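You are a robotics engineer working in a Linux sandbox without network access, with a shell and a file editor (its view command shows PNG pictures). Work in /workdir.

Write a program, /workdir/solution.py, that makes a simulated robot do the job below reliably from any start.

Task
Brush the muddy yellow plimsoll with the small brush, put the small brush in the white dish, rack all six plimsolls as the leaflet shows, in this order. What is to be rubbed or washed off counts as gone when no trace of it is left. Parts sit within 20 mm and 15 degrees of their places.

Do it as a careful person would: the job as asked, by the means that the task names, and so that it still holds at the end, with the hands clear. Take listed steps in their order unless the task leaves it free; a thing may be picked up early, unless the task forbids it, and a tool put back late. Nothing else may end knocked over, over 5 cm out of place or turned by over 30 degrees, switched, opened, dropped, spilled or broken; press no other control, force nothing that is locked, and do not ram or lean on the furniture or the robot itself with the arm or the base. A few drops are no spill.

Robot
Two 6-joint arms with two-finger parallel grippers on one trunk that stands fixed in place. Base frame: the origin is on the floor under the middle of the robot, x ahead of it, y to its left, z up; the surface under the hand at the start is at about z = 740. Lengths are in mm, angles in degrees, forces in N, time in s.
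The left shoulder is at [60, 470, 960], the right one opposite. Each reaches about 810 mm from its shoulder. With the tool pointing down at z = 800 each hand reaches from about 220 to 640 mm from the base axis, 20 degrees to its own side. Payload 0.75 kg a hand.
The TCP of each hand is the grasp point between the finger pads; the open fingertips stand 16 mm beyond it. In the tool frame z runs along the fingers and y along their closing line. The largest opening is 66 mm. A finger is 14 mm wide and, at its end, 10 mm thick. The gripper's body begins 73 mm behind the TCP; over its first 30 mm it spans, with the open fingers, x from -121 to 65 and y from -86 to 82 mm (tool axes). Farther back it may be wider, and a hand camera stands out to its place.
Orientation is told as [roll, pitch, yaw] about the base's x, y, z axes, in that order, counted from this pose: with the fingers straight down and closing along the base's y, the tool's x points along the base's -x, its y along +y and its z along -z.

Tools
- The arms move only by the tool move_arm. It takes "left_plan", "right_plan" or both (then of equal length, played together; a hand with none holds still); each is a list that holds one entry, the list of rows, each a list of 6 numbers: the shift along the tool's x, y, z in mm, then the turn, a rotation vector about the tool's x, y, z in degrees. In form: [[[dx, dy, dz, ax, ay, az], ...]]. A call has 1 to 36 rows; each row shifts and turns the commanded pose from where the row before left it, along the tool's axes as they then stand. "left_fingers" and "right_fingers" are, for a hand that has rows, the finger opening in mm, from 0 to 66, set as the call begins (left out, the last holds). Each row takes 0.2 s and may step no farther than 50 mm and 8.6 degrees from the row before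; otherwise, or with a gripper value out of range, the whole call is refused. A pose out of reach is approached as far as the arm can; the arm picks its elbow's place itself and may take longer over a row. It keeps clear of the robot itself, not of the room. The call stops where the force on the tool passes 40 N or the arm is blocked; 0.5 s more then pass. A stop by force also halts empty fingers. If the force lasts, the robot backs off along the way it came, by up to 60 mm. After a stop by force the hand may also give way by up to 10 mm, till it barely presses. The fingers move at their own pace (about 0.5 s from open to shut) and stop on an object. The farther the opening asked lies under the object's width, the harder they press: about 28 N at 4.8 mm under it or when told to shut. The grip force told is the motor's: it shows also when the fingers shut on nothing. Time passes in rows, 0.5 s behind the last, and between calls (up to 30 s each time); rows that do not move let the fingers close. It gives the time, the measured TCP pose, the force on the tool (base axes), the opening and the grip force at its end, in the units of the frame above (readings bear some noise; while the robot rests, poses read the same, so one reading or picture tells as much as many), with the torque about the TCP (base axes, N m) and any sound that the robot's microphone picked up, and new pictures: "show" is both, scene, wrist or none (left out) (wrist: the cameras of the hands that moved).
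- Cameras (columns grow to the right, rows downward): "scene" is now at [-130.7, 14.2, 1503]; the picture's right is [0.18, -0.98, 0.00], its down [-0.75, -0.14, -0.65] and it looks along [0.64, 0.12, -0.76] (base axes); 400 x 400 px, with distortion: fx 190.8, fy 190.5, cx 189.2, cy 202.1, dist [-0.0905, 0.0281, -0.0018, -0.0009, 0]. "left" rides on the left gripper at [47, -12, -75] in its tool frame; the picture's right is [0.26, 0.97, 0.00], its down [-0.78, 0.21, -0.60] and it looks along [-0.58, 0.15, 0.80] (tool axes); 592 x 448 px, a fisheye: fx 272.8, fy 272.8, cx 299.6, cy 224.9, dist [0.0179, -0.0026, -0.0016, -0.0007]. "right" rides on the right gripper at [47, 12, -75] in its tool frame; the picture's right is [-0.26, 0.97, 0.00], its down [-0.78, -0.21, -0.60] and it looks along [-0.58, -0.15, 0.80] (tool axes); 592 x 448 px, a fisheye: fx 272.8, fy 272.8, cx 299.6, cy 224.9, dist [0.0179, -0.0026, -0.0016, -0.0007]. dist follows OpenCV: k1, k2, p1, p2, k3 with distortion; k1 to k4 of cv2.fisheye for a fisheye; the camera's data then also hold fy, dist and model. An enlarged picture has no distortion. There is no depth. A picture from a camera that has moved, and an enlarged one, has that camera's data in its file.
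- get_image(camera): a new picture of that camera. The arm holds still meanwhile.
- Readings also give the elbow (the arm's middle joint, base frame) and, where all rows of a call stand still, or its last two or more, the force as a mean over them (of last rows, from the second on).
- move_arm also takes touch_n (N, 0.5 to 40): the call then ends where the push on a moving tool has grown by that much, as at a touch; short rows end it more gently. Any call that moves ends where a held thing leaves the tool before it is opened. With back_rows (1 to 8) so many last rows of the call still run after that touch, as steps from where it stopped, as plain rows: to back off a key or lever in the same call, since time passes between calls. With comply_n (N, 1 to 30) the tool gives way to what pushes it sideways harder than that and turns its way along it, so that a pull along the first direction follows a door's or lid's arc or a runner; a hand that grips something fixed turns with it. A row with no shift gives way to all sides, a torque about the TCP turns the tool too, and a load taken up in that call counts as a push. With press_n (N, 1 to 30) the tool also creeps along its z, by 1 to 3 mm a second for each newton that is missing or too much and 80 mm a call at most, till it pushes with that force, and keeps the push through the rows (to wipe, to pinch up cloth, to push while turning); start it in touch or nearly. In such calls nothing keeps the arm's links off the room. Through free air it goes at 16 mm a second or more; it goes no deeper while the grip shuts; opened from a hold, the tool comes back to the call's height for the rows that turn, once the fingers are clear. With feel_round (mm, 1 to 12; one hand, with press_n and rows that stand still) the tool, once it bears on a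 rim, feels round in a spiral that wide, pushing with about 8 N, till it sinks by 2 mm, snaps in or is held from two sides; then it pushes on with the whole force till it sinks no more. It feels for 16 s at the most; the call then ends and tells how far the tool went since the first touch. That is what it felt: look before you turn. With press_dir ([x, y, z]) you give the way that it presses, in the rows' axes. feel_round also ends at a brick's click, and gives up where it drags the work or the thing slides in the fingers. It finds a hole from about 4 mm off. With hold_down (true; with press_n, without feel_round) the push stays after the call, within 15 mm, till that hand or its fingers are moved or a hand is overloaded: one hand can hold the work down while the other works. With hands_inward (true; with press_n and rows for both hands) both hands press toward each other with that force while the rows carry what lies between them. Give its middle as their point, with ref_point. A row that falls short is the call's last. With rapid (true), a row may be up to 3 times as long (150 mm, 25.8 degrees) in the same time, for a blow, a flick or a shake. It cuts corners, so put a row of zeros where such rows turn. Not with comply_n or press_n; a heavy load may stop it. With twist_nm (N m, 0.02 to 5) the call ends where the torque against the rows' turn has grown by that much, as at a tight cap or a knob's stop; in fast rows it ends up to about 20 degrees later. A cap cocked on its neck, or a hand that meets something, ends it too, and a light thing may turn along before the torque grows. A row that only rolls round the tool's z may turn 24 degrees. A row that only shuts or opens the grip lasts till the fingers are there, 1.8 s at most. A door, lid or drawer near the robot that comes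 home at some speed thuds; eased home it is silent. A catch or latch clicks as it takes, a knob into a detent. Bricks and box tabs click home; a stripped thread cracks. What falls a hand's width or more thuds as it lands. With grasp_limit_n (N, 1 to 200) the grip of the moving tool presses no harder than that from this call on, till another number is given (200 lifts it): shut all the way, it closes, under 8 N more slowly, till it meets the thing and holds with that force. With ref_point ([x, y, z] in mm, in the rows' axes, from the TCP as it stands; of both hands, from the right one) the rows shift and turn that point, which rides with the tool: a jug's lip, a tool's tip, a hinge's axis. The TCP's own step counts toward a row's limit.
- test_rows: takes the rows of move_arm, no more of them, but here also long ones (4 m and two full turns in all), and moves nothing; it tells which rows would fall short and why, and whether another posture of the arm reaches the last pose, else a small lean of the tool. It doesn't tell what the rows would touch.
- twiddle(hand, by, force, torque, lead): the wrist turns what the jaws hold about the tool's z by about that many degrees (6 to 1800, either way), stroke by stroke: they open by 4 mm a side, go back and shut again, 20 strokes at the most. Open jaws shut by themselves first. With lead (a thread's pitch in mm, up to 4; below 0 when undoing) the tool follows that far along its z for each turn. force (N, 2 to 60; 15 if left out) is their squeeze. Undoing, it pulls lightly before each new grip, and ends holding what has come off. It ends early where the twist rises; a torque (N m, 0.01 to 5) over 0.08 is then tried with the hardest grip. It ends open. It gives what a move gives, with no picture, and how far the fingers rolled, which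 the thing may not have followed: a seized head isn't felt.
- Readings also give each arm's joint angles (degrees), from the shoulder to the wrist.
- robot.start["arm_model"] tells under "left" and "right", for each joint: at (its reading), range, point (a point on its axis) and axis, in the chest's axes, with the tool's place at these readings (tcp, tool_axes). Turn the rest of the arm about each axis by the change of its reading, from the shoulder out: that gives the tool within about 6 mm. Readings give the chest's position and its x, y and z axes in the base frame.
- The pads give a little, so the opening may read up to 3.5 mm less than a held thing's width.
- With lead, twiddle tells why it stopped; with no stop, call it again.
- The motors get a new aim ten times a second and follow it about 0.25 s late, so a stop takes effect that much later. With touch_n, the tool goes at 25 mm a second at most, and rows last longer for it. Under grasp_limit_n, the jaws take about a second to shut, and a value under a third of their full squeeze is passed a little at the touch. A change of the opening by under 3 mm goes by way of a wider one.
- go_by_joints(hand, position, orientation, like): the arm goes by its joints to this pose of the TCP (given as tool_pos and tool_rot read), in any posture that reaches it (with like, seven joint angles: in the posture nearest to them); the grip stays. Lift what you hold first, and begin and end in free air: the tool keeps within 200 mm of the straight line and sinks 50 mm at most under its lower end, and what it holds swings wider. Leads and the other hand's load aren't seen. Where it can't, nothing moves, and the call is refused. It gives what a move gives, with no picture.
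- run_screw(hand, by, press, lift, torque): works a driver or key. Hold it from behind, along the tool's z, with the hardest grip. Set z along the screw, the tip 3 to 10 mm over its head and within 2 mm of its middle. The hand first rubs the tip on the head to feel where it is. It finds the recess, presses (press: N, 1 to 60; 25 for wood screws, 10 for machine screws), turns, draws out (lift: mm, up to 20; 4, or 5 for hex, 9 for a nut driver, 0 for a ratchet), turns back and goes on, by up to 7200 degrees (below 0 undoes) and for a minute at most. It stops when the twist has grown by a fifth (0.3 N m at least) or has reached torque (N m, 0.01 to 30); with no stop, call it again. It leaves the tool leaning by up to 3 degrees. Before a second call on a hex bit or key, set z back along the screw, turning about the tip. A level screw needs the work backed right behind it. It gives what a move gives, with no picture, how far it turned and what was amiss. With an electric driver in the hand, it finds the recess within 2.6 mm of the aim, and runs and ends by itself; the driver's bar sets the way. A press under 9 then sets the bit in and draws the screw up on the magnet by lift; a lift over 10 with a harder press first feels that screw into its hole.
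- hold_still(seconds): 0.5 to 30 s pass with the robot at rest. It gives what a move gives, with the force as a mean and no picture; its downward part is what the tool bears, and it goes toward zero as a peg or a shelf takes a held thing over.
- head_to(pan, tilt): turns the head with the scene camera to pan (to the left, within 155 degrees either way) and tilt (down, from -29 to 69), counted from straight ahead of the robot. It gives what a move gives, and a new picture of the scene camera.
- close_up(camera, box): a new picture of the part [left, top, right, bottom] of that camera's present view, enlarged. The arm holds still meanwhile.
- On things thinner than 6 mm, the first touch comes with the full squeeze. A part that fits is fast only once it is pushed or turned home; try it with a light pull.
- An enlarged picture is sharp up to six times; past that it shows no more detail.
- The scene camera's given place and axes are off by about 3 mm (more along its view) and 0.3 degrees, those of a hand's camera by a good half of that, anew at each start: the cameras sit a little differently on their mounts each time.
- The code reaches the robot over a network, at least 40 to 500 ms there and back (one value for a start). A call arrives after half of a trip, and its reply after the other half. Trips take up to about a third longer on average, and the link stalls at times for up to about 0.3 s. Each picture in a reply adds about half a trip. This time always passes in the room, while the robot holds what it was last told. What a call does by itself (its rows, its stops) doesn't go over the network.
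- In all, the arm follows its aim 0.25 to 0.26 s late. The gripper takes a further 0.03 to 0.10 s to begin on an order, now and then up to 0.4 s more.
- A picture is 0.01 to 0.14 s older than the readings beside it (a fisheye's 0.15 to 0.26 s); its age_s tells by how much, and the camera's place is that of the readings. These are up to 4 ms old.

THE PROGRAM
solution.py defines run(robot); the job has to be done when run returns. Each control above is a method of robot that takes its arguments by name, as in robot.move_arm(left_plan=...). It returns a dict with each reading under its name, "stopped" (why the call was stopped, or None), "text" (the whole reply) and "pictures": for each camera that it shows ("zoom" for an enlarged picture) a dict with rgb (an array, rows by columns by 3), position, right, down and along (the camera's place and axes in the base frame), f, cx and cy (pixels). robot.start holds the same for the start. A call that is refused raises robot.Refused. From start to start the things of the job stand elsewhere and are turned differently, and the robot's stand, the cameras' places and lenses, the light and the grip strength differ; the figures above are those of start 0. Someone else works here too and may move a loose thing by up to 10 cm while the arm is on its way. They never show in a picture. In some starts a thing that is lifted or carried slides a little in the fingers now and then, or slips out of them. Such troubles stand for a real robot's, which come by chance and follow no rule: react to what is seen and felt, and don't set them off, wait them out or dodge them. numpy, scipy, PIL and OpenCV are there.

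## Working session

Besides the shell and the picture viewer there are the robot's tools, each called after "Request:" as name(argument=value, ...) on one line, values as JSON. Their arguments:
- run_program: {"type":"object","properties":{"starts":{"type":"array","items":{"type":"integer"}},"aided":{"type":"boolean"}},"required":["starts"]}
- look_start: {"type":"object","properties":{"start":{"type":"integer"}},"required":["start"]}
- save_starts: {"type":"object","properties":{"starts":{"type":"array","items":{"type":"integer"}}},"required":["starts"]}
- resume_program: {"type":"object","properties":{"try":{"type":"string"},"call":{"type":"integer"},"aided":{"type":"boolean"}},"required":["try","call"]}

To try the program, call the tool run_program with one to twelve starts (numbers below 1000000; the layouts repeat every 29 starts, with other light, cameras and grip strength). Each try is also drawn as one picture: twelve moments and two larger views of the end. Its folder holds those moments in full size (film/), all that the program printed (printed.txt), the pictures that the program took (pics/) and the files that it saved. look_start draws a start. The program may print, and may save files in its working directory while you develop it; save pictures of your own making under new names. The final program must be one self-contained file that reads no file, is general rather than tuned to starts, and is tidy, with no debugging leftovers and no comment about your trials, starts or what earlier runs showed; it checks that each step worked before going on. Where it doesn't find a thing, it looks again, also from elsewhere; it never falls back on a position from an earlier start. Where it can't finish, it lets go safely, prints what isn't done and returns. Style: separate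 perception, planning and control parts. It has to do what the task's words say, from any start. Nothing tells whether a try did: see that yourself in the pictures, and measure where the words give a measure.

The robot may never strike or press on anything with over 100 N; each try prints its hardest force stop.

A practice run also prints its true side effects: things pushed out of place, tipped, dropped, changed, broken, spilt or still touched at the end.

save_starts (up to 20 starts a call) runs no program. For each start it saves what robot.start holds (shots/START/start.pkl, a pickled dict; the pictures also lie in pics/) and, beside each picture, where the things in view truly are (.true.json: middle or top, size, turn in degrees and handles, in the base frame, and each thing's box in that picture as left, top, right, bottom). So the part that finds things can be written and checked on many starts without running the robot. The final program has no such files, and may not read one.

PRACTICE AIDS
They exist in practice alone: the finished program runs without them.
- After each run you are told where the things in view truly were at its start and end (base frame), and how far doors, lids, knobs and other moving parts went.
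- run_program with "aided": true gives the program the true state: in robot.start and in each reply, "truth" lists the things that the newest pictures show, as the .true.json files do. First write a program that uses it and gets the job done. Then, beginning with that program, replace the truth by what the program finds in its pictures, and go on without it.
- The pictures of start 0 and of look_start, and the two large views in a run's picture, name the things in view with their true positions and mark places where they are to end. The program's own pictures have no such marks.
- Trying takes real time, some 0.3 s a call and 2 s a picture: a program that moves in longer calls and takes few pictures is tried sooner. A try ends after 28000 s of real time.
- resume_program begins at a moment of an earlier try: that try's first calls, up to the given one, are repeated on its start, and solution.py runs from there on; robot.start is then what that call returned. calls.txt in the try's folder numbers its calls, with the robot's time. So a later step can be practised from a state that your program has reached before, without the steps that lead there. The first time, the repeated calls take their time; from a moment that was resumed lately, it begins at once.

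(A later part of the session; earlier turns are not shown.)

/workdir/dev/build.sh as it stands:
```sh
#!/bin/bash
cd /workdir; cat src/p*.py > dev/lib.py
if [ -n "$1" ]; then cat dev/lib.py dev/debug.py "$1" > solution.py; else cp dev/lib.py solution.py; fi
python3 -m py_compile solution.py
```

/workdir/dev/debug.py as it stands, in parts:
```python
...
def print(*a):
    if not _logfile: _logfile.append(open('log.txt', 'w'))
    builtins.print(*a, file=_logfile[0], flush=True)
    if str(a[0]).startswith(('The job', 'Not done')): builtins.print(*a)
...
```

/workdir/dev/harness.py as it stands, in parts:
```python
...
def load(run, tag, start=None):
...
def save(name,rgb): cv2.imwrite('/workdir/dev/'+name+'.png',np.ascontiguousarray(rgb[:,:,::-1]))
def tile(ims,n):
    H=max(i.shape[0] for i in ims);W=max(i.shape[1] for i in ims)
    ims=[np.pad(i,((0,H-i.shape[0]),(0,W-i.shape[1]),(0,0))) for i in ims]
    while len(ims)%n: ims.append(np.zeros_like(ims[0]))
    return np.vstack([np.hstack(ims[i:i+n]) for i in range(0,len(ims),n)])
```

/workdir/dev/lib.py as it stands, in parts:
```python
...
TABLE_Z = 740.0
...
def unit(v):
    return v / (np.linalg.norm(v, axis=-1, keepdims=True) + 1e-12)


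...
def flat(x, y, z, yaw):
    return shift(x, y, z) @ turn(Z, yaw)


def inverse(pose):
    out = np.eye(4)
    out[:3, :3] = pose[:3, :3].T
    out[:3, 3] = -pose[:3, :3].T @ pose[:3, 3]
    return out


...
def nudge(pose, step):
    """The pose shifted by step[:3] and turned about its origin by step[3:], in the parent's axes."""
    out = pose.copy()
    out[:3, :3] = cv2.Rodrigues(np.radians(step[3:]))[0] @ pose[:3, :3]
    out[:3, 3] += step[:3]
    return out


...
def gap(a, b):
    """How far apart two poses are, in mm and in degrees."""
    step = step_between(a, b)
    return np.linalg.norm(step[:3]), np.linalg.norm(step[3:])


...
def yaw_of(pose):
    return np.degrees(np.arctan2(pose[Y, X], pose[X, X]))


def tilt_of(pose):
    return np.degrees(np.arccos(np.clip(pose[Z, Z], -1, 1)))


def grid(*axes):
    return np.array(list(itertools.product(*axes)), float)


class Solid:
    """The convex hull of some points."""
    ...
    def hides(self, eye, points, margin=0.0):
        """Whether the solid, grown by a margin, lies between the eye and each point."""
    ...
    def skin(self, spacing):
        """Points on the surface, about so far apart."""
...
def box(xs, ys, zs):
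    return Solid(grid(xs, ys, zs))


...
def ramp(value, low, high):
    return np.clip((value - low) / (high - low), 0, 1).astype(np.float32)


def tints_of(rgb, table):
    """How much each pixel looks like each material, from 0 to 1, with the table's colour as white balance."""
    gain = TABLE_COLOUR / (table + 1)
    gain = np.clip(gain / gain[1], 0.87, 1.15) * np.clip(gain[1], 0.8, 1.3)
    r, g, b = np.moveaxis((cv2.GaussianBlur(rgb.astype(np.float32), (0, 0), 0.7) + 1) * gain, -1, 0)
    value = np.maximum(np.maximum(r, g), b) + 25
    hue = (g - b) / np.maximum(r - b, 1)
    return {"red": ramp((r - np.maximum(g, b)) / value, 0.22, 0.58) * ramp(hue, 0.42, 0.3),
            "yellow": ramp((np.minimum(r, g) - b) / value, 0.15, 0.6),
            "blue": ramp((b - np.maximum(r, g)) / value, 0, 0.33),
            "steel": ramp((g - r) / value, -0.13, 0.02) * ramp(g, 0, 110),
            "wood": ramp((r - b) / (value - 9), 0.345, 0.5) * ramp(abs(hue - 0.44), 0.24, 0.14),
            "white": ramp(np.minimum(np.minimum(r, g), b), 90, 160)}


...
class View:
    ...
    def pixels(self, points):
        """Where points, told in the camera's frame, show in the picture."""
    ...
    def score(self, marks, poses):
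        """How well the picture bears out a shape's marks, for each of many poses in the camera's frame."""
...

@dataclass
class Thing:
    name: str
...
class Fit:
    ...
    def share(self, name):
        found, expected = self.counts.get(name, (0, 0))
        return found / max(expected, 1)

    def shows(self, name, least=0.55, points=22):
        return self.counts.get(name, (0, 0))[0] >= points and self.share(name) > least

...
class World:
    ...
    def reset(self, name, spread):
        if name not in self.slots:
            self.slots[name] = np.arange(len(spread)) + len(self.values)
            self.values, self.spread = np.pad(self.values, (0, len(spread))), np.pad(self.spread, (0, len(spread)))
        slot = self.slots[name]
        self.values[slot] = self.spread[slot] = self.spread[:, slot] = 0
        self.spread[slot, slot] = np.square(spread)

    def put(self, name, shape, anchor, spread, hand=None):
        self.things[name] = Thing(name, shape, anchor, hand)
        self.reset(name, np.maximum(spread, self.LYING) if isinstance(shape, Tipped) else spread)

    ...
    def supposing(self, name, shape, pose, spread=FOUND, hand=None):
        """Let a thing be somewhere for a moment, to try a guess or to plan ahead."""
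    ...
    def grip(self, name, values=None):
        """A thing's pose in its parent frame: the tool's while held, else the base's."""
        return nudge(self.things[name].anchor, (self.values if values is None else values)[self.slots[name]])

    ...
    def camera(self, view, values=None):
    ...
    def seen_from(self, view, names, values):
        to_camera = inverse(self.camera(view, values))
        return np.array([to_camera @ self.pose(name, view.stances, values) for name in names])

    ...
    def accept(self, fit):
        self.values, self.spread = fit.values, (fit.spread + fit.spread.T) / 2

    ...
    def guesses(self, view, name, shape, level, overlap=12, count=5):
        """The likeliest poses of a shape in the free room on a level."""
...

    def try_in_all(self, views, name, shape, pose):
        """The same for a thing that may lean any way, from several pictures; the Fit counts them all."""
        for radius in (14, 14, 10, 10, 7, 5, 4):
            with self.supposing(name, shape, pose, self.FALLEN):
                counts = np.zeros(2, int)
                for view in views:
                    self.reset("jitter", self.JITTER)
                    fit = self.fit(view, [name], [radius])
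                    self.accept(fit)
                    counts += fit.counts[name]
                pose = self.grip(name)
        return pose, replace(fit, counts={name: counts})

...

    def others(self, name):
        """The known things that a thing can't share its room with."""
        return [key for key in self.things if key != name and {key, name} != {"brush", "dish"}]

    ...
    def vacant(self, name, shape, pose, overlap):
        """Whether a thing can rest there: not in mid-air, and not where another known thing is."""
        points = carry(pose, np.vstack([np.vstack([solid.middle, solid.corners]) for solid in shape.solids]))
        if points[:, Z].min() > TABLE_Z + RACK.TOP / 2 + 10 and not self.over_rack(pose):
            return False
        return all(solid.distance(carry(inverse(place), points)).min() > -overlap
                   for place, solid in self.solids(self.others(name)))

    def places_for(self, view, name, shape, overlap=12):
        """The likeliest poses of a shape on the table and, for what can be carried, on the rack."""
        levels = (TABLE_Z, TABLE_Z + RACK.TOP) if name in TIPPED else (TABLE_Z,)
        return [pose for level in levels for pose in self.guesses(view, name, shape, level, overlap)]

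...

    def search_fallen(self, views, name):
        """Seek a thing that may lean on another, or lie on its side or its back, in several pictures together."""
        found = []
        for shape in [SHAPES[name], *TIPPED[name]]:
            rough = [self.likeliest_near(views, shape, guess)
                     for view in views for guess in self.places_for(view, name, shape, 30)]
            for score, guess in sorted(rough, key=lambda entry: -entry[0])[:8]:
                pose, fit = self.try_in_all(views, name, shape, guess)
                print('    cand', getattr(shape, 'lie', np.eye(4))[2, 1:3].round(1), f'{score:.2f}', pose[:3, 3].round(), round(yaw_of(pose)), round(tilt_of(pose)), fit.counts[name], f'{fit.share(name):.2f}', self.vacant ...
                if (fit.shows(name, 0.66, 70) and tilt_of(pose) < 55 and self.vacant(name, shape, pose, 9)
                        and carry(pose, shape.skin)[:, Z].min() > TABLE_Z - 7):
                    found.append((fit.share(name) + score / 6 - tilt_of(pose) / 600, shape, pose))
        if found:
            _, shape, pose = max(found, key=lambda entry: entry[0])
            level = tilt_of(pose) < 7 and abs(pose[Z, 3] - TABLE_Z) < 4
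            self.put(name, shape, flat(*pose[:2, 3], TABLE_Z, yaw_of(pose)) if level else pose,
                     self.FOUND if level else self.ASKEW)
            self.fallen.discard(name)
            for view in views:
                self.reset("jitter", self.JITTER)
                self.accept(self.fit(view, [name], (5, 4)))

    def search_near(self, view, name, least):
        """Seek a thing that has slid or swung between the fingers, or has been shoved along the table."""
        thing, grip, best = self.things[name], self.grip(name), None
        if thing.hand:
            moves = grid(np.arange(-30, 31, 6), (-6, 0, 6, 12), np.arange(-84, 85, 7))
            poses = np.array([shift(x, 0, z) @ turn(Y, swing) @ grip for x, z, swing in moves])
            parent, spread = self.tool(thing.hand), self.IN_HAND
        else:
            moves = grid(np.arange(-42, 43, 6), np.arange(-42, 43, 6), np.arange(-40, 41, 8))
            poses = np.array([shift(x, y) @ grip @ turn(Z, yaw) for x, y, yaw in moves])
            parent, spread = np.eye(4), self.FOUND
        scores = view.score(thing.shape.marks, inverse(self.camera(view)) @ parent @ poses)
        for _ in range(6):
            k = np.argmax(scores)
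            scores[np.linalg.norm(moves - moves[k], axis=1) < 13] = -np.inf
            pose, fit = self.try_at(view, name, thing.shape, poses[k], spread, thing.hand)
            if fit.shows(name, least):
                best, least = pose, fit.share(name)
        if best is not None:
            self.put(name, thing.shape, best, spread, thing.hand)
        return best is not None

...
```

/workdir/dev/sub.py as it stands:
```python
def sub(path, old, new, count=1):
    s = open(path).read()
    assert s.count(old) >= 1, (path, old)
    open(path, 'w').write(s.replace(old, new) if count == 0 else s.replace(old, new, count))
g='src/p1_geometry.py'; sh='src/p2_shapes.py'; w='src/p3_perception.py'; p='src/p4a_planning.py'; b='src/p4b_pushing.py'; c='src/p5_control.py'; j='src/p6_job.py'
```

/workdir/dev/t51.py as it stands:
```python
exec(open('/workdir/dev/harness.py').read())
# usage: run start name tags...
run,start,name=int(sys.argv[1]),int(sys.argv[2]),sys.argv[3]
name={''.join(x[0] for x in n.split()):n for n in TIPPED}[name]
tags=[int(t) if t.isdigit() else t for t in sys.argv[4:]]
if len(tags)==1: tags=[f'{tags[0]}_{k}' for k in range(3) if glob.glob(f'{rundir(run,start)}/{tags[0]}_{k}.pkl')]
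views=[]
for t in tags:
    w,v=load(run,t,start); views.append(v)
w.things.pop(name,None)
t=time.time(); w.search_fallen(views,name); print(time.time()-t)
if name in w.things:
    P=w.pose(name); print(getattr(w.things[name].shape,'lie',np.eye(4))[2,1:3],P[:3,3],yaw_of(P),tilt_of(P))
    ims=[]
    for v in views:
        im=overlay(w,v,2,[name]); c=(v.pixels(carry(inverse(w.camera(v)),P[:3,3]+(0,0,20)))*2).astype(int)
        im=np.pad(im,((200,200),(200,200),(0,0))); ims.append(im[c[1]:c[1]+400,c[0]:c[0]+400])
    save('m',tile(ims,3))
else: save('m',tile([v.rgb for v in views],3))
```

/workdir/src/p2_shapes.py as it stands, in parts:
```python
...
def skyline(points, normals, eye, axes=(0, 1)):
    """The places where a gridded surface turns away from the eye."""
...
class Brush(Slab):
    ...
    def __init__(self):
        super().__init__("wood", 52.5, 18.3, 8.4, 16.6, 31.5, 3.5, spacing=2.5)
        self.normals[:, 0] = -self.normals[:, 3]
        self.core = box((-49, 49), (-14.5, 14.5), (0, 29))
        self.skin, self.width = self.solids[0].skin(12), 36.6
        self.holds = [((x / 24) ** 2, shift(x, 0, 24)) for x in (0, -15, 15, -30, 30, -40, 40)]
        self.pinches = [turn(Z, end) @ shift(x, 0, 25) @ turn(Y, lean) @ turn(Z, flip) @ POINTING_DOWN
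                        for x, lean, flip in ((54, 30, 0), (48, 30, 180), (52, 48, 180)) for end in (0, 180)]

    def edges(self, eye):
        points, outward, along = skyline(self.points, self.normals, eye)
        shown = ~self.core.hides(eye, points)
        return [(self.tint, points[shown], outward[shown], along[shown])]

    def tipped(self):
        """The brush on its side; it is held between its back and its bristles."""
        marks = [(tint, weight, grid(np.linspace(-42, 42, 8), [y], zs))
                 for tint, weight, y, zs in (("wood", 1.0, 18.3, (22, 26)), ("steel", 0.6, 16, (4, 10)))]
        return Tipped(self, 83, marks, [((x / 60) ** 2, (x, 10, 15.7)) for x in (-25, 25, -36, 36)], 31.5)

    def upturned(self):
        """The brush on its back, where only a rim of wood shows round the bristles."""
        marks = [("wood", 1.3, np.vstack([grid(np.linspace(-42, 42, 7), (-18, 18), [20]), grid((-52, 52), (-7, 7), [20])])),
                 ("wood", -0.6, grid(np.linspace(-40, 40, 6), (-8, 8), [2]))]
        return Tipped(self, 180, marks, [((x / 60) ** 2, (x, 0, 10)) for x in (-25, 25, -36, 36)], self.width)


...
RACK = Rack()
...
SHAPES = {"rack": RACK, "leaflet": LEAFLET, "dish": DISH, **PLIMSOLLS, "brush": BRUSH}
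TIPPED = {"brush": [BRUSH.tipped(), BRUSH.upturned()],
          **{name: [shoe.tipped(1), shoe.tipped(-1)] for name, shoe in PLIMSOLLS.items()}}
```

View /workdir/dev/m.png

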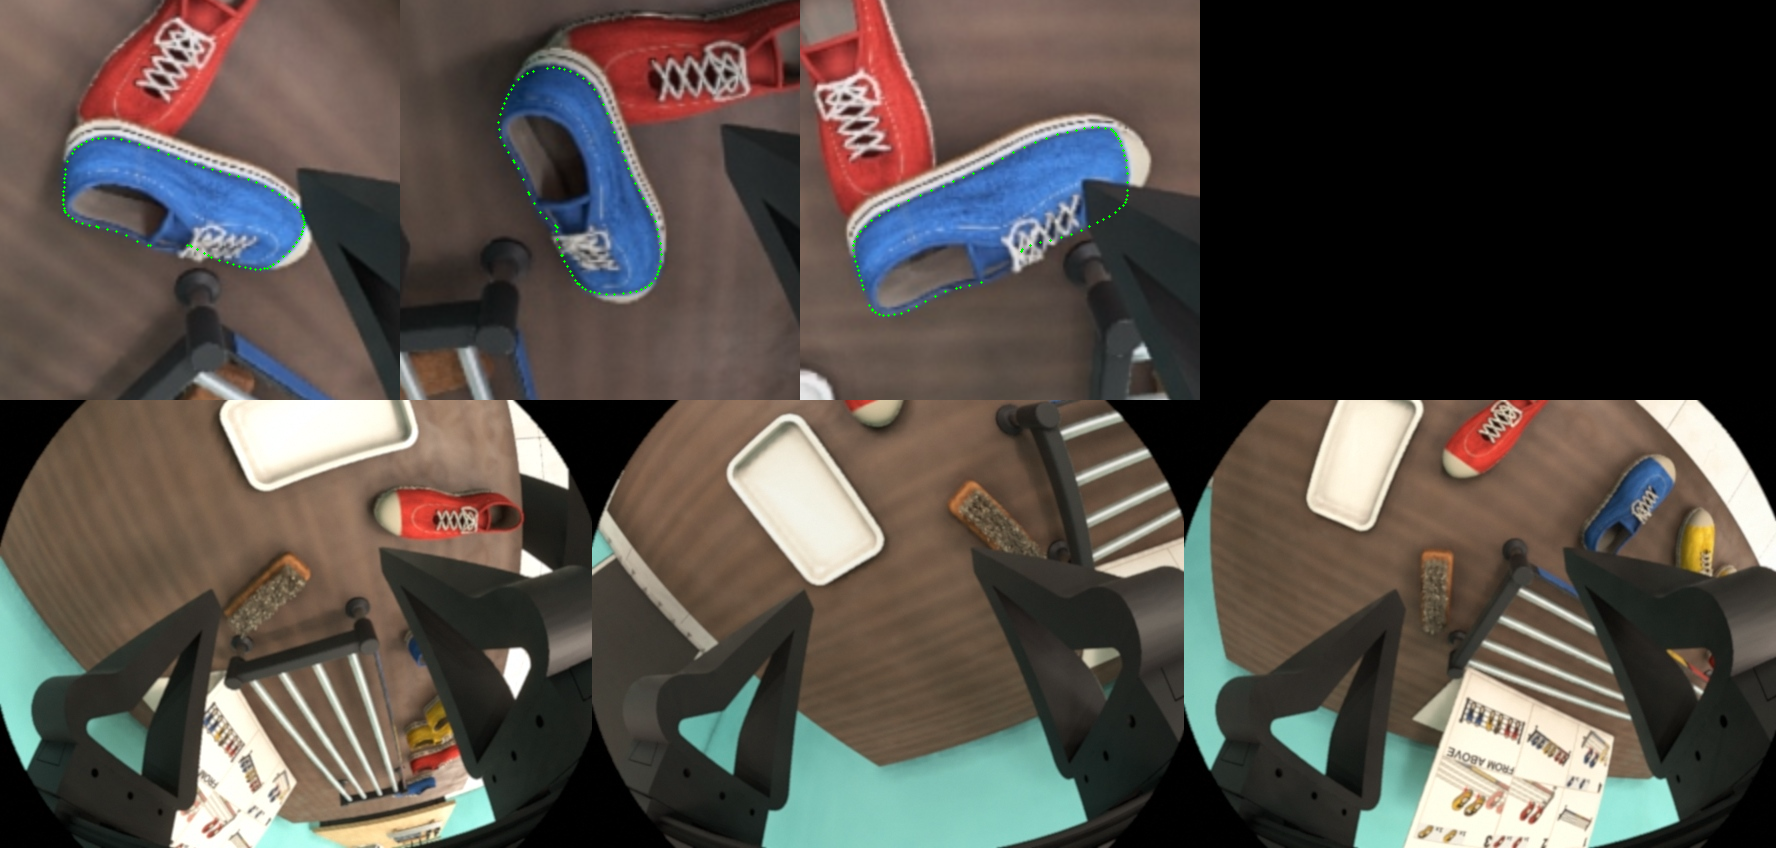

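```bash
cd /workdir; export OMP_NUM_THREADS=1; grep -nE "obs|RIGHT|STOCK" runs/028_start31/log.txt runs/028_start31/printed.txt 2>/dev/null | grep -E "brush|RIGHT" | cut -d: -f3- | cut -c1-130 | head -40
```

```text
  obs 1 scene dish:94/94 lrp:90/90 brush:36/42
  obs 3 scene rack:18/18 dish:63/63 lrp:90/90 lbp:39/39 brush:50/53
  obs 6 scene rack:66/66 lrp:20/20 lyp:61/66 lbp:101/106 brush:58/61
  obs 7 scene rack:60/60 dish:47/47 lrp:64/64 lbp:84/84 brush:72/78
  obs 11 right rack:214/221 leaflet:0/12 dish:62/62 lrp:77/83 lyp:28/46 ryp:22/38 lbp:100/104 brush:34/35
  obs 12 right rack:58/62 lrp:39/39 rrp:53/66 lyp:51/80 ryp:40/52 lbp:92/98 rbp:36/45 brush:64/65
  obs 13 right rack:56/61 dish:34/34 lrp:63/69 lyp:37/51 ryp:33/35 lbp:89/89 brush:69/73
  obs 14 right rack:38/43 dish:32/32 lrp:37/39 lbp:30/30 brush:71/73
  obs 15 right rack:22/25 dish:23/23 lrp:40/40 lbp:27/27 brush:68/73
RIGHT brush roll 83 from (510,-115,-1 y-154 t3) right cost 0.2 to (575,-115,26 y-180 t48) grasp x 0 axis [-0.2 -0.1 -1. ] [3s]
  obs 16 right rack:12/12 dish:24/24 brush:72/74
  obs 17 right dish:15/15 brush:70/74
  obs 18 right rack:25/25 dish:22/22 brush:50/52 grip [-1.5 -1.5 -1.3  2.1  1.9 -0. ]
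  obs 26 scene rack:52/52 dish:44/44 lrp:35/35 lbp:48/49 brush:75/78
RIGHT brush roll 83 from (573,-119,0 y179 t1) right cost 0.7 to (550,-144,26 y-158 t48) grasp x 0 axis [-0.3 -0.1 -0.9] [3s]
  obs 27 right rack:40/41 lrp:43/59 lbp:27/39 brush:59/63
  obs 28 right rack:25/25 lrp:38/40 lbp:16/16 brush:58/62
  obs 29 right rack:45/45 lrp:22/26 lbp:15/15 brush:52/52 grip [ 0.3 -0.4 -1.3  0.5  0.7 -0.7]
  obs 170 left rack:100/114 rrp:30/30 lyp:36/37 ryp:53/53 brush:26/37
NEAR obs170 brush least 0.83 False (451,224,1 y90 t2) [0.5s]
  obs 171 left rack:74/81 rrp:19/19 lyp:26/34 ryp:43/48 brush:14/24
NEAR obs171 brush least 0.71 False (451,224,1 y90 t2) [0.5s]
```

```bash
cd /workdir; export OMP_NUM_THREADS=1; cat > dev/t52.py <<'EOF'
exec(open('/workdir/dev/harness.py').read())
def speckle(rgb):
    g=np.log(rgb.astype(np.float32).mean(2)+12)
    d=abs(cv2.GaussianBlur(g,(0,0),0.7)-cv2.GaussianBlur(g,(0,0),2.0))
    return d
ims=[];t2=[];t3=[]
for tag,c in ((40,(268,195)),(42,(252,190)),(13,None),(15,None),(18,None)):
    w,v=load(28,tag,31)
    if c is None: c=v.pixels(w.seen_from(v,['brush'],w.values)[0][:3,3]).astype(int)
    r=60 if tag>15 and tag!=18 else 90
    sl=np.s_[max(0,c[1]-r):c[1]+r,c[0]-r:c[0]+r]
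    R=lambda a: cv2.resize(a[sl],(340,340),interpolation=cv2.INTER_CUBIC)
    ims.append(R(v.rgb))
    d=speckle(v.rgb); m=cv2.medianBlur(np.clip(d*2000,0,255).astype(np.uint8),7)
    t2.append(R(np.dstack([m]*3)))
    t3.append(R((np.dstack([v.tints['wood'],v.tints['steel'],0*v.tints['steel']])*255).astype(np.uint8)))
save('m',tile(ims+t2+t3,5))
EOF
python3 dev/t52.py
```

```text
(no output)
```

View /workdir/dev/m.png

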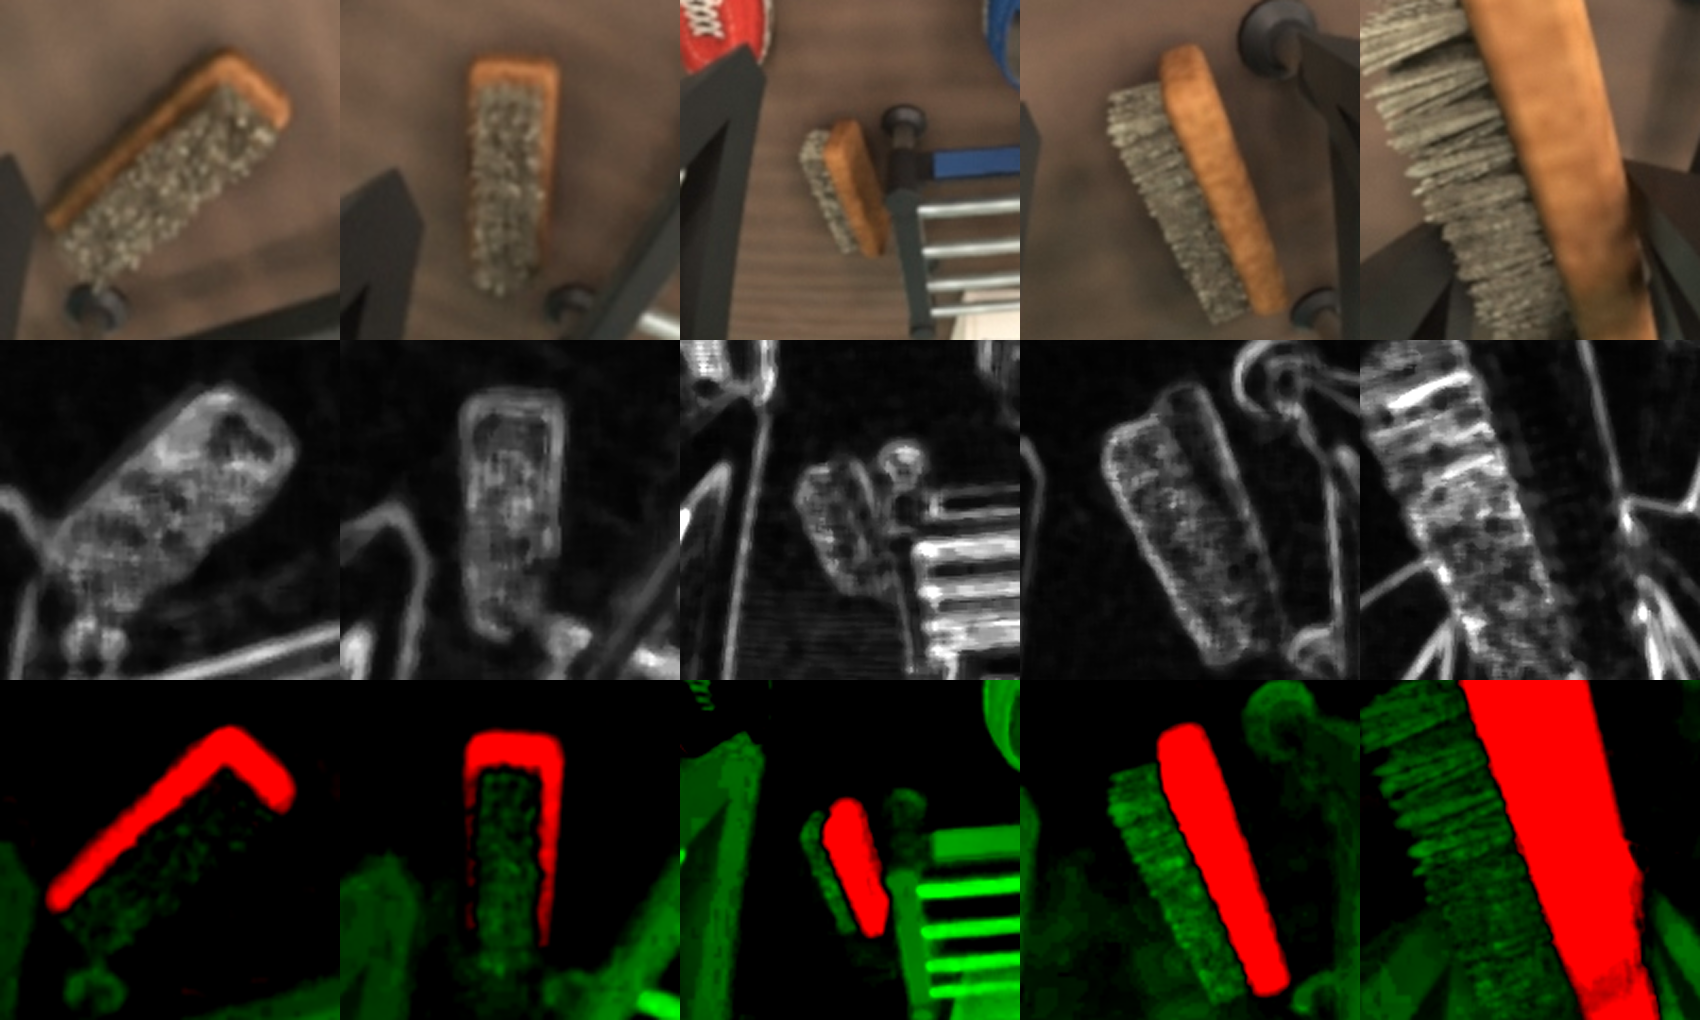

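```bash
cd /workdir; export OMP_NUM_THREADS=1; cat > /tmp/ed.py <<'EOF'
exec(open('dev/sub.py').read())
sub(sh, '''        self.normals[:, 0] = -self.normals[:, 3]
        self.core = box((-49, 49), (-14.5, 14.5), (0, 29))
''', '''        self.bristles = Solid(np.vstack([grid((-48, 48), (-15.5, 15.5), [0]), grid((-45, 45), (-13.5, 13.5), [16])]))
        self.roots = self.points[:, 0] * (0.91, 0.88, 1)
''')
sub(sh, '''        points, outward, along = skyline(self.points, self.normals, eye)
        shown = ~self.core.hides(eye, points)
        return [(self.tint, points[shown], outward[shown], along[shown])]
''', '''        points, outward, along = skyline(self.points, self.normals, eye)
        shown, sight, out = ~self.bristles.hides(eye, points), unit(eye - self.roots), self.normals[:, 3]
        bare = ((sight * out).sum(1) > 0.15) & (sight[:, Z] < -0.15)
        return [(self.tint, points[shown], outward[shown], along[shown]),
                (self.tint, self.roots[bare], -out[bare], np.cross(out[bare], (0, 0, 1)))]
''')
EOF
python3 /tmp/ed.py; ./dev/build.sh dev/e0.py; python3 dev/t51.py 28 31 b 40 41 42 | cut -c1-120 | uniq;  cp dev/m.png dev/m2.png;  python3 dev/t51.py 28 31 b 11 12 13  | cut -c1-120 | uniq; python3 -c "
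import cv2,numpy as np
a,b=cv2.imread('dev/m.png'),cv2.imread('dev/m2.png');W=max(a.shape[1],b.shape[1])
cv2.imwrite('dev/m.png',np.vstack([np.pad(i,((0,0),(0,W-i.shape[1]),(0,0))) for i in (a,b)]))"
```

```text
    cand [0. 1.] 0.34 [ 541. -116.  726.] -157 3 [158 253] 0.62 True -17
    cand [0. 1.] 0.33 [ 540. -114.  726.] -157 8 [158 253] 0.62 True -18
    cand [0. 1.] 0.24 [ 543. -121.  725.] 23 10 [159 255] 0.62 True -21
    cand [0. 1.] 0.22 [ 528. -159.  725.] 114 6 [ 61 271] 0.23 True -18
    cand [0. 1.] 0.22 [498. -92. 739.] -66 20 [ 71 245] 0.29 True -20
    cand [0. 1.] 0.21 [499. -95. 730.] -68 8 [ 67 249] 0.27 True -17
    cand [1.  0.1] 0.39 [534. -97. 757.] 23 87 [200 237] 0.84 True -4
    cand [1.  0.1] 0.38 [ 502. -125.  718.] 21 23 [ 54 259] 0.21 True -30
    cand [1.  0.1] 0.37 [ 542. -131.  699.] -151 30 [125 281] 0.44 True -66
    cand [1.  0.1] 0.36 [ 529. -141.  718.] -72 32 [ 47 219] 0.21 True -39
    cand [1.  0.1] 0.35 [ 496. -113.  758.] 20 86 [ 78 229] 0.34 True -3
    cand [1.  0.1] 0.35 [ 561. -164.  767.] -159 105 [ 27 216] 0.12 True -5
    cand [1.  0.1] 0.33 [ 494. -113.  749.] 22 75 [ 71 289] 0.25 True -8
    cand [1.  0.1] 0.32 [ 535. -100.  734.] -157 74 [158 255] 0.62 True -21
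    cand [ 0. -1.] 0.55 [ 542. -118.  742.] 23 10 [200 237] 0.84 True -4
    cand [ 0. -1.] 0.52 [ 542. -118.  742.] -157 10 [200 237] 0.84 True -4
    cand [ 0. -1.] 0.52 [ 542. -118.  742.] 23 10 [200 237] 0.84 True -4
    cand [ 0. -1.] 0.48 [ 542. -118.  742.] 23 10 [200 237] 0.84 True -4
    cand [ 0. -1.] 0.27 [ 541. -154.  756.] -163 10 [  7 210] 0.03 True 9
    cand [ 0. -1.] 0.26 [496. -99. 744.] -69 19 [106 272] 0.39 True -3
25.41490125656128
[ 0. -1.] [ 542.3 -118.2  742.2] 22.768595702366746 10.234388761551603
    cand [0. 1.] 0.71 [492. -64. 767.] -175 99 [148 246] 0.60 True 0
    cand [0. 1.] 0.65 [513. -71. 729.] -177 66 [138 241] 0.57 True -41
    cand [0. 1.] 0.59 [514. -71. 729.] -177 66 [138 243] 0.57 True -42
    cand [0. 1.] 0.56 [516. -71. 727.] -177 66 [136 244] 0.56 True -45
    cand [0. 1.] 0.55 [514. -71. 729.] -177 66 [138 243] 0.57 True -43
    cand [0. 1.] 0.55 [514. -71. 729.] -177 66 [137 243] 0.56 True -42
    cand [0. 1.] 0.52 [ 502. -112.  752.] 6 79 [219 233] 0.94 True -7
    cand [0. 1.] 0.52 [563. -81. 655.] -173 43 [ 76 218] 0.35 True -113
    cand [1.  0.1] 1.16 [498. -95. 736.] -174 4 [217 234] 0.93 True -6
    cand [1.  0.1] 1.15 [498. -95. 736.] -174 4 [217 234] 0.93 True -6
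    cand [1.  0.1] 1.15 [498. -95. 736.] -174 4 [218 234] 0.93 True -6
    cand [1.  0.1] 1.14 [498. -95. 736.] -174 4 [217 234] 0.93 True -6
    cand [1.  0.1] 1.13 [498. -95. 736.] -174 4 [216 234] 0.92 True -6
    cand [1.  0.1] 1.12 [498. -95. 736.] -174 4 [218 234] 0.93 True -6
    cand [1.  0.1] 1.11 [498. -95. 736.] -174 4 [217 234] 0.93 True -6
    cand [ 0. -1.] 0.77 [498. -81. 759.] -174 101 [218 235] 0.93 True -6
    cand [ 0. -1.] 0.53 [498. -81. 759.] -174 101 [218 235] 0.93 True -6
    cand [ 0. -1.] 0.53 [544. -81. 741.] -179 77 [ 82 155] 0.53 True -40
    cand [ 0. -1.] 0.53 [498. -81. 759.] -174 101 [218 235] 0.93 True -6
    cand [ 0. -1.] 0.52 [498. -81. 759.] -174 101 [217 235] 0.92 True -6
    cand [ 0. -1.] 0.51 [498. -81. 759.] -174 101 [220 235] 0.94 True -6
    cand [ 0. -1.] 0.49 [498. -81. 759.] -174 101 [219 235] 0.93 True -6
    cand [ 0. -1.] 0.48 [500. -82. 762.] 5 95 [156 226] 0.69 True -7
22.24137043952942
[1.  0.1] [498.4 -95.5 735.9] -174.18314220017862 4.083864862221069
```

View /workdir/dev/m.png

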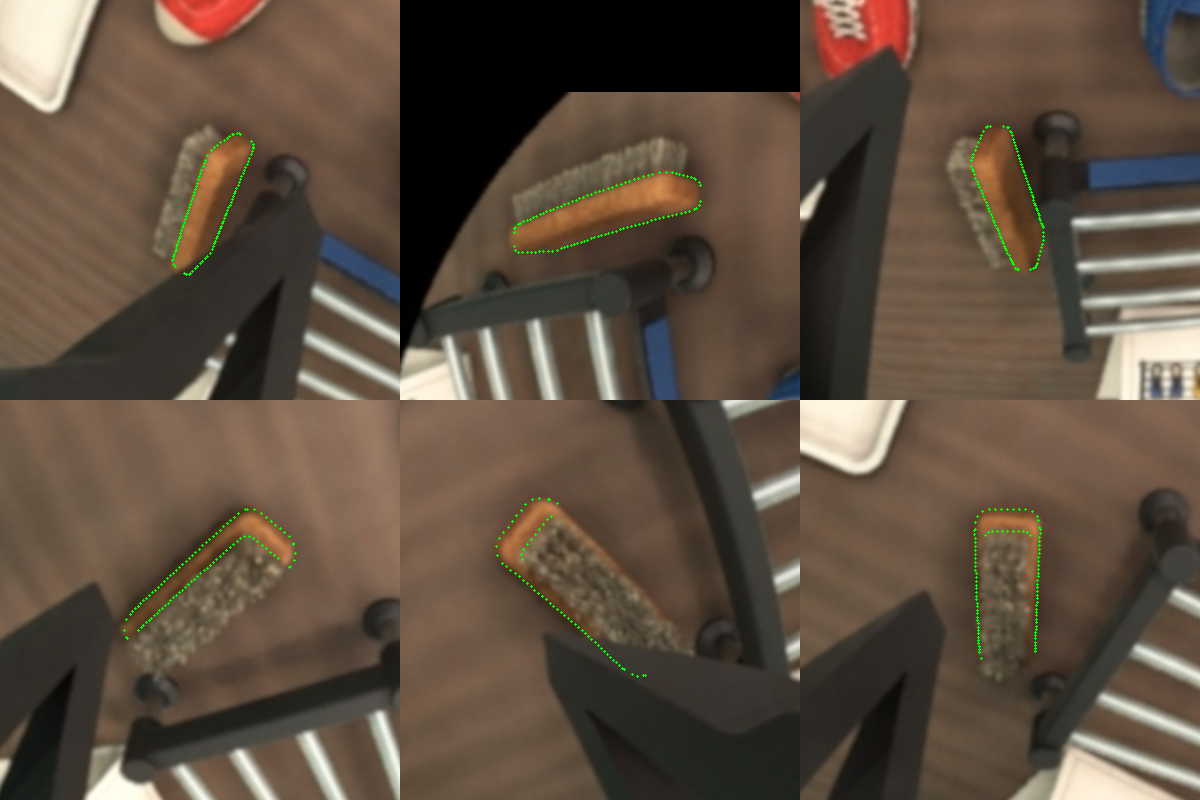

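```bash
cd /workdir; export OMP_NUM_THREADS=1; cat > /tmp/ed.py <<'EOF'
exec(open('dev/sub.py').read())
sub(w, '''    hue = (g - b) / np.maximum(r - b, 1)
''', '''    hue = (g - b) / np.maximum(r - b, 1)
    light = np.log(value)
    speckle = cv2.medianBlur(abs(light - cv2.GaussianBlur(light, (0, 0), 2)), 5)
''')
sub(w, '''            "white": ramp(np.minimum(np.minimum(r, g), b), 90, 160)}''', '''            "bristle": ramp(speckle / (np.median(speckle) + 0.002), 1.3, 3.5) * ramp((r - b) / value, 0.36, 0.28),
            "white": ramp(np.minimum(np.minimum(r, g), b), 90, 160)}''')
sub(sh, '''(("wood", 1.0, 18.3, (22, 26)), ("steel", 0.6, 16, (4, 10)))]''', '''(("wood", 0.6, 18.3, (22, 26)), ("bristle", 0.5, 14, (5, 10)))]''')
sub(sh, '''        marks = [("wood", 1.3, np.vstack([grid(np.linspace(-42, 42, 7), (-18, 18), [20]), grid((-52, 52), (-7, 7), [20])])),
                 ("wood", -0.6, grid(np.linspace(-40, 40, 6), (-8, 8), [2]))]
''', '''        rim = np.vstack([grid(np.linspace(-42, 42, 7), (-18, 18), [20]), grid((-52, 52), (-7, 7), [20])])
        marks = [("wood", 0.9, rim), ("bristle", 0.6, grid(np.linspace(-40, 40, 6), (-8, 8), [2]))]
''')
s = open(w).read()
a = s.index('    def try_in_all('); e = s.index('    def others(')
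s = s[:a] + '''    def try_in_all(self, views, name, shape, pose, spread):
        """The same from several pictures together; the Fit counts the points in them all."""
        for radius in (14, 14, 10, 7, 5, 4):
            with self.supposing(name, shape, pose, spread):
                fits = [self.revisit(view, name, [radius]) for view in views]
                pose = self.grip(name)
        return pose, replace(fits[-1], counts={name: np.sum([fit.counts[name] for fit in fits], axis=0)})

    def revisit(self, view, name, radii):
        """Take in what an earlier picture shows of one thing."""
        self.reset("jitter", self.JITTER)
        fit = self.fit(view, [name], radii)
        self.accept(fit)
        return fit

    def likeness(self, views, shape, poses):
        """How well several pictures bear out a shape's marks at each pose, less a cost for being in the table."""
        sunk = TABLE_Z - (poses[:, Z, :3] @ shape.skin.T).min(1) - poses[:, Z, 3]
        return (np.mean([view.score(shape.marks, inverse(self.camera(view)) @ poses) for view in views], axis=0)
                - np.maximum(sunk - 3, 0) / 50)

    def leaning_guesses(self, views, name, shape, count=5):
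        """The likeliest poses of a shape that may lean any way, scattered round the level ones."""
        rough, best = [], []
        for pose in (pose for view in views for pose in self.places_for(view, name, shape, 30)):
            for size in (1.2, 0.7, 0.4):
                poses = np.array([pose] + [nudge(pose, step * size) for step in self.SCATTER])
                scores = self.likeness(views, shape, poses)
                pose = poses[np.argmax(scores)]
            rough.append((scores.max(), pose))
        for _, pose in sorted(rough, key=lambda entry: -entry[0]):
            if all(np.dot(gap(pose, taken), (1, 0.5)) > 16 for taken in best):
                best.append(pose)
        return best[:count]

''' + s[e:]
a = s.index('    def search_fallen('); e = s.index('    def search_near(')
s = s[:a] + '''    def search_fallen(self, views, name):
        """Seek a thing that may lean on another, or lie on its side or its back, in several pictures together."""
        found = []
        for shape in [SHAPES[name], *TIPPED[name]]:
            for guess in self.leaning_guesses(views, name, shape):
                free, fit = self.try_in_all(views, name, shape, guess, self.FALLEN)
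                trials = [(free, fit, self.ASKEW, -0.06)]
                for level in LEVELS:
                    if tilt_of(free) < 18 and abs(free[Z, 3] - level) < 10:
                        pose = flat(*free[:2, 3], level, yaw_of(free))
                        trials.append((*self.try_in_all(views, name, shape, pose, self.FOUND), self.FOUND, 0))
                for pose, fit, spread, doubt in trials:
                    likeness = self.likeness(views, shape, pose[None])[0]
                    print('    cand', getattr(shape, 'lie', np.eye(4))[2, 1:3].round(1), f'{likeness:.2f}', pose[:3, 3].round(), round(yaw_of(pose)), round(tilt_of(pose)), fit.counts[name], f'{fit.share(name):.2f}', self.vacant(name, shape, pose, 9), doubt) if fit.share(name) > .5 else 0
                    if (fit.shows(name, 0.66, 70) and likeness > 0.25 and tilt_of(pose) < 55
                            and self.vacant(name, shape, pose, 9)):
                        found.append((fit.share(name) + likeness / 4 + doubt - tilt_of(pose) / 600, shape, pose, spread))
        if found:
            self.put(name, *max(found, key=lambda entry: entry[0])[1:])
            self.fallen.discard(name)
            for view in views:
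                self.revisit(view, name, (5, 4))

''' + s[e:]
open(w, 'w').write(s)
sub(w, '''        levels = (TABLE_Z, TABLE_Z + RACK.TOP) if name in TIPPED else (TABLE_Z,)
        return [pose for level in levels for pose in self.guesses(view, name, shape, level, overlap)]''', '''        return [pose for level in (LEVELS if name in TIPPED else [TABLE_Z])
                for pose in self.guesses(view, name, shape, level, overlap)]''')
sub(w, '''@dataclass
class Thing:''', '''LEVELS = (TABLE_Z, TABLE_Z + RACK.TOP)


@dataclass
class Thing:''')
EOF
python3 /tmp/ed.py; ./dev/build.sh dev/e0.py; for a in "28 31 b 40 41 42" "28 31 b 11 12 13" "34 32 lbp 28 29 30" "34 32 rrp 28 29 30" "34 32 b 28 29 30"; do echo $a; python3 dev/t51.py $a | cut -c1-120 | uniq; done
```

```text
28 31 b 40 41 42
28 31 b 11 12 13
34 32 lbp 28 29 30
34 32 rrp 28 29 30
34 32 b 28 29 30Traceback (most recent call last):
  File "/workdir/dev/t51.py", line 9, in <module>
    w,v=load(run,t,start); views.append(v)
        ~~~~^^^^^^^^^^^^^
  File "<string>", line 29, in load
  File "<string>", line 521, in tints_of
cv2.error: OpenCV(4.12.0) /io/opencv/modules/imgproc/src/median_blur.simd.hpp:887: error: (-210:Unsupported format or combination of formats)  in function 'medianBlur'

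Traceback (most recent call last):
  File "/workdir/dev/t51.py", line 9, in <module>
    w,v=load(run,t,start); views.append(v)
        ~~~~^^^^^^^^^^^^^
  File "<string>", line 29, in load
  File "<string>", line 521, in tints_of
cv2.error: OpenCV(4.12.0) /io/opencv/modules/imgproc/src/median_blur.simd.hpp:887: error: (-210:Unsupported format or combination of formats)  in function 'medianBlur'

Traceback (most recent call last):
  File "/workdir/dev/t51.py", line 9, in <module>
    w,v=load(run,t,start); views.append(v)
        ~~~~^^^^^^^^^^^^^
  File "<string>", line 29, in load
  File "<string>", line 521, in tints_of
cv2.error: OpenCV(4.12.0) /io/opencv/modules/imgproc/src/median_blur.simd.hpp:887: error: (-210:Unsupported format or combination of formats)  in function 'medianBlur'

Traceback (most recent call last):
  File "/workdir/dev/t51.py", line 9, in <module>
    w,v=load(run,t,start); views.append(v)
        ~~~~^^^^^^^^^^^^^
  File "<string>", line 29, in load
  File "<string>", line 521, in tints_of
cv2.error: OpenCV(4.12.0) /io/opencv/modules/imgproc/src/median_blur.simd.hpp:887: error: (-210:Unsupported format or combination of formats)  in function 'medianBlur'

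Traceback (most recent call last):
  File "/workdir/dev/t51.py", line 9, in <module>
    w,v=load(run,t,start); views.append(v)
        ~~~~^^^^^^^^^^^^^
  File "<string>", line 29, in load
  File "<string>", line 521, in tints_of
cv2.error: OpenCV(4.12.0) /io/opencv/modules/imgproc/src/median_blur.simd.hpp:887: error: (-210:Unsupported format or combination of formats)  in function 'medianBlur'
```

```bash
cd /workdir; export OMP_NUM_THREADS=1; sed -i 's/    light = np.log(value)$/    light = np.log(value).astype(np.float32)/' src/p3_perception.py; ./dev/build.sh dev/e0.py; for a in "28 31 b 40 41 42" "28 31 b 11 12 13" "34 32 lbp 28 29 30" "34 32 rrp 28 29 30" "34 32 b 28 29 30"; do echo $a; python3 dev/t51.py $a 2>&1| cut -c1-120 | uniq; done; sed -i "s/v.tints\['steel'\],0/v.tints['bristle'],0/; s/ims+t2+t3/t3/" dev/t52.py; python3 dev/t52.py
```

```text
28 31 b 40 41 42
    cand [0. 1.] 0.10 [ 541. -116.  726.] -157 3 [158 253] 0.62 True -0.06
    cand [0. 1.] 0.02 [ 543. -121.  725.] 23 10 [159 255] 0.62 True -0.06
    cand [1.  0.1] 0.39 [534. -97. 757.] 23 87 [200 237] 0.84 True -0.06
    cand [1.  0.1] 0.40 [534. -97. 757.] 23 87 [200 237] 0.84 True -0.06
    cand [1.  0.1] 0.22 [ 550. -133.  763.] -157 106 [202 238] 0.85 True -0.06
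    cand [1.  0.1] 0.21 [ 550. -133.  763.] -157 107 [200 237] 0.84 True -0.06
    cand [ 0. -1.] 0.79 [ 542. -118.  742.] 23 10 [200 237] 0.84 True -0.06
    cand [ 0. -1.] 0.80 [ 542. -118.  742.] 23 10 [200 237] 0.84 True 0
    cand [ 0. -1.] 0.79 [ 542. -118.  742.] -157 10 [200 237] 0.84 True -0.06
    cand [ 0. -1.] 0.80 [ 542. -118.  742.] -157 10 [200 237] 0.84 True 0
    cand [ 0. -1.] 0.79 [ 542. -118.  742.] -157 10 [200 237] 0.84 True -0.06
    cand [ 0. -1.] 0.80 [ 542. -118.  742.] -157 10 [200 237] 0.84 True 0
    cand [ 0. -1.] 0.79 [ 542. -118.  742.] 23 10 [200 237] 0.84 True -0.06
    cand [ 0. -1.] 0.80 [ 542. -118.  742.] 23 10 [200 237] 0.84 True 0
    cand [ 0. -1.] 0.79 [ 542. -118.  742.] 23 10 [200 237] 0.84 True -0.06
    cand [ 0. -1.] 0.80 [ 542. -118.  742.] 23 10 [200 237] 0.84 True 0
19.341496467590332
[ 0. -1.] [ 542.2 -118.2  742.2] 22.77136827716279 10.089485908604116
28 31 b 11 12 13
    cand [0. 1.] 0.62 [492. -64. 767.] -174 99 [148 247] 0.60 True -0.06
    cand [0. 1.] -0.37 [514. -71. 728.] -177 66 [138 243] 0.57 True -0.06
    cand [0. 1.] -0.48 [518. -71. 725.] -177 66 [134 242] 0.55 True -0.06
    cand [0. 1.] -0.36 [514. -71. 728.] -177 66 [135 242] 0.56 True -0.06
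    cand [0. 1.] -0.34 [515. -71. 728.] 3 66 [137 243] 0.56 True -0.06
    cand [1.  0.1] 0.83 [498. -95. 736.] -174 4 [217 234] 0.93 True -0.06
    cand [1.  0.1] 0.84 [497. -96. 737.] -174 4 [216 232] 0.93 True 0
    cand [1.  0.1] 0.83 [498. -95. 736.] -174 4 [218 234] 0.93 True -0.06
    cand [1.  0.1] 0.84 [497. -95. 737.] -174 4 [215 232] 0.93 True 0
    cand [1.  0.1] 0.83 [498. -95. 736.] -174 4 [217 234] 0.93 True -0.06
    cand [1.  0.1] 0.84 [497. -96. 737.] -174 4 [216 232] 0.93 True 0
    cand [1.  0.1] 0.83 [498. -95. 736.] -174 4 [217 234] 0.93 True -0.06
    cand [1.  0.1] 0.84 [497. -96. 737.] -174 4 [216 232] 0.93 True 0
    cand [1.  0.1] 0.64 [491. -74. 745.] 6 17 [151 248] 0.61 True -0.06
    cand [1.  0.1] 0.64 [492. -74. 745.] 6 17 [152 257] 0.59 True 0
    cand [ 0. -1.] 0.95 [498. -81. 759.] -174 101 [218 235] 0.93 True -0.06
    cand [ 0. -1.] 0.95 [498. -81. 759.] -174 101 [218 234] 0.93 True -0.06
    cand [ 0. -1.] 0.95 [499. -82. 757.] -174 101 [209 232] 0.90 True -0.06
    cand [ 0. -1.] 0.95 [498. -81. 759.] -174 101 [218 235] 0.93 True -0.06
    cand [ 0. -1.] 0.95 [498. -81. 759.] 6 101 [219 235] 0.93 True -0.06
20.860985040664673
[1.  0.1] [497.3 -95.5 737.1] -174.2594837445831 4.032934346998706
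34 32 lbp 28 29 30
    cand [0. 1.] 0.68 [354. -54. 756.] 102 20 [225 255] 0.88 True -0.06
    cand [ 0.9 -0.4] 0.56 [378. -51. 756.] 101 73 [134 210] 0.64 True -0.06
21.933122634887695
[0. 1.] [354.2 -54.3 756.3] 102.33768419827697 20.291698148989873
34 32 rrp 28 29 30
    cand [0. 1.] -0.63 [ 306. -130.  723.] 16 69 [13 13] 1.00 False -0.06
    cand [0. 1.] -0.62 [ 306. -128.  725.] 18 68 [29 34] 0.85 False -0.06
    cand [0. 1.] 0.50 [ 299. -111.  737.] 8 3 [ 67 123] 0.54 False -0.06
    cand [0. 1.] 0.56 [ 300. -111.  738.] 8 1 [ 67 121] 0.55 False 0
    cand [ 0.9 -0.4] 0.03 [ 279. -135.  732.] -166 33 [27 38] 0.71 False -0.06
    cand [-0.9 -0.4] 0.33 [276. -92. 734.] -174 36 [4 4] 1.00 False -0.06
    cand [-0.9 -0.4] 0.16 [271. -91. 741.] -175 47 [30 47] 0.64 False -0.06
18.264493465423584
34 32 b 28 29 30
    cand [0. 1.] 0.21 [482.  53. 741.] -164 15 [55 62] 0.89 True -0.06
    cand [0. 1.] 0.28 [483.  59. 740.] -164 0 [37 53] 0.70 True 0
    cand [0. 1.] 0.09 [466.  44. 747.] 3 25 [41 64] 0.64 True -0.06
    cand [0. 1.] 0.23 [482.  53. 741.] 16 15 [58 64] 0.91 True -0.06
    cand [0. 1.] 0.26 [483.  59. 740.] 16 0 [37 53] 0.70 True 0
23.173816919326782
```

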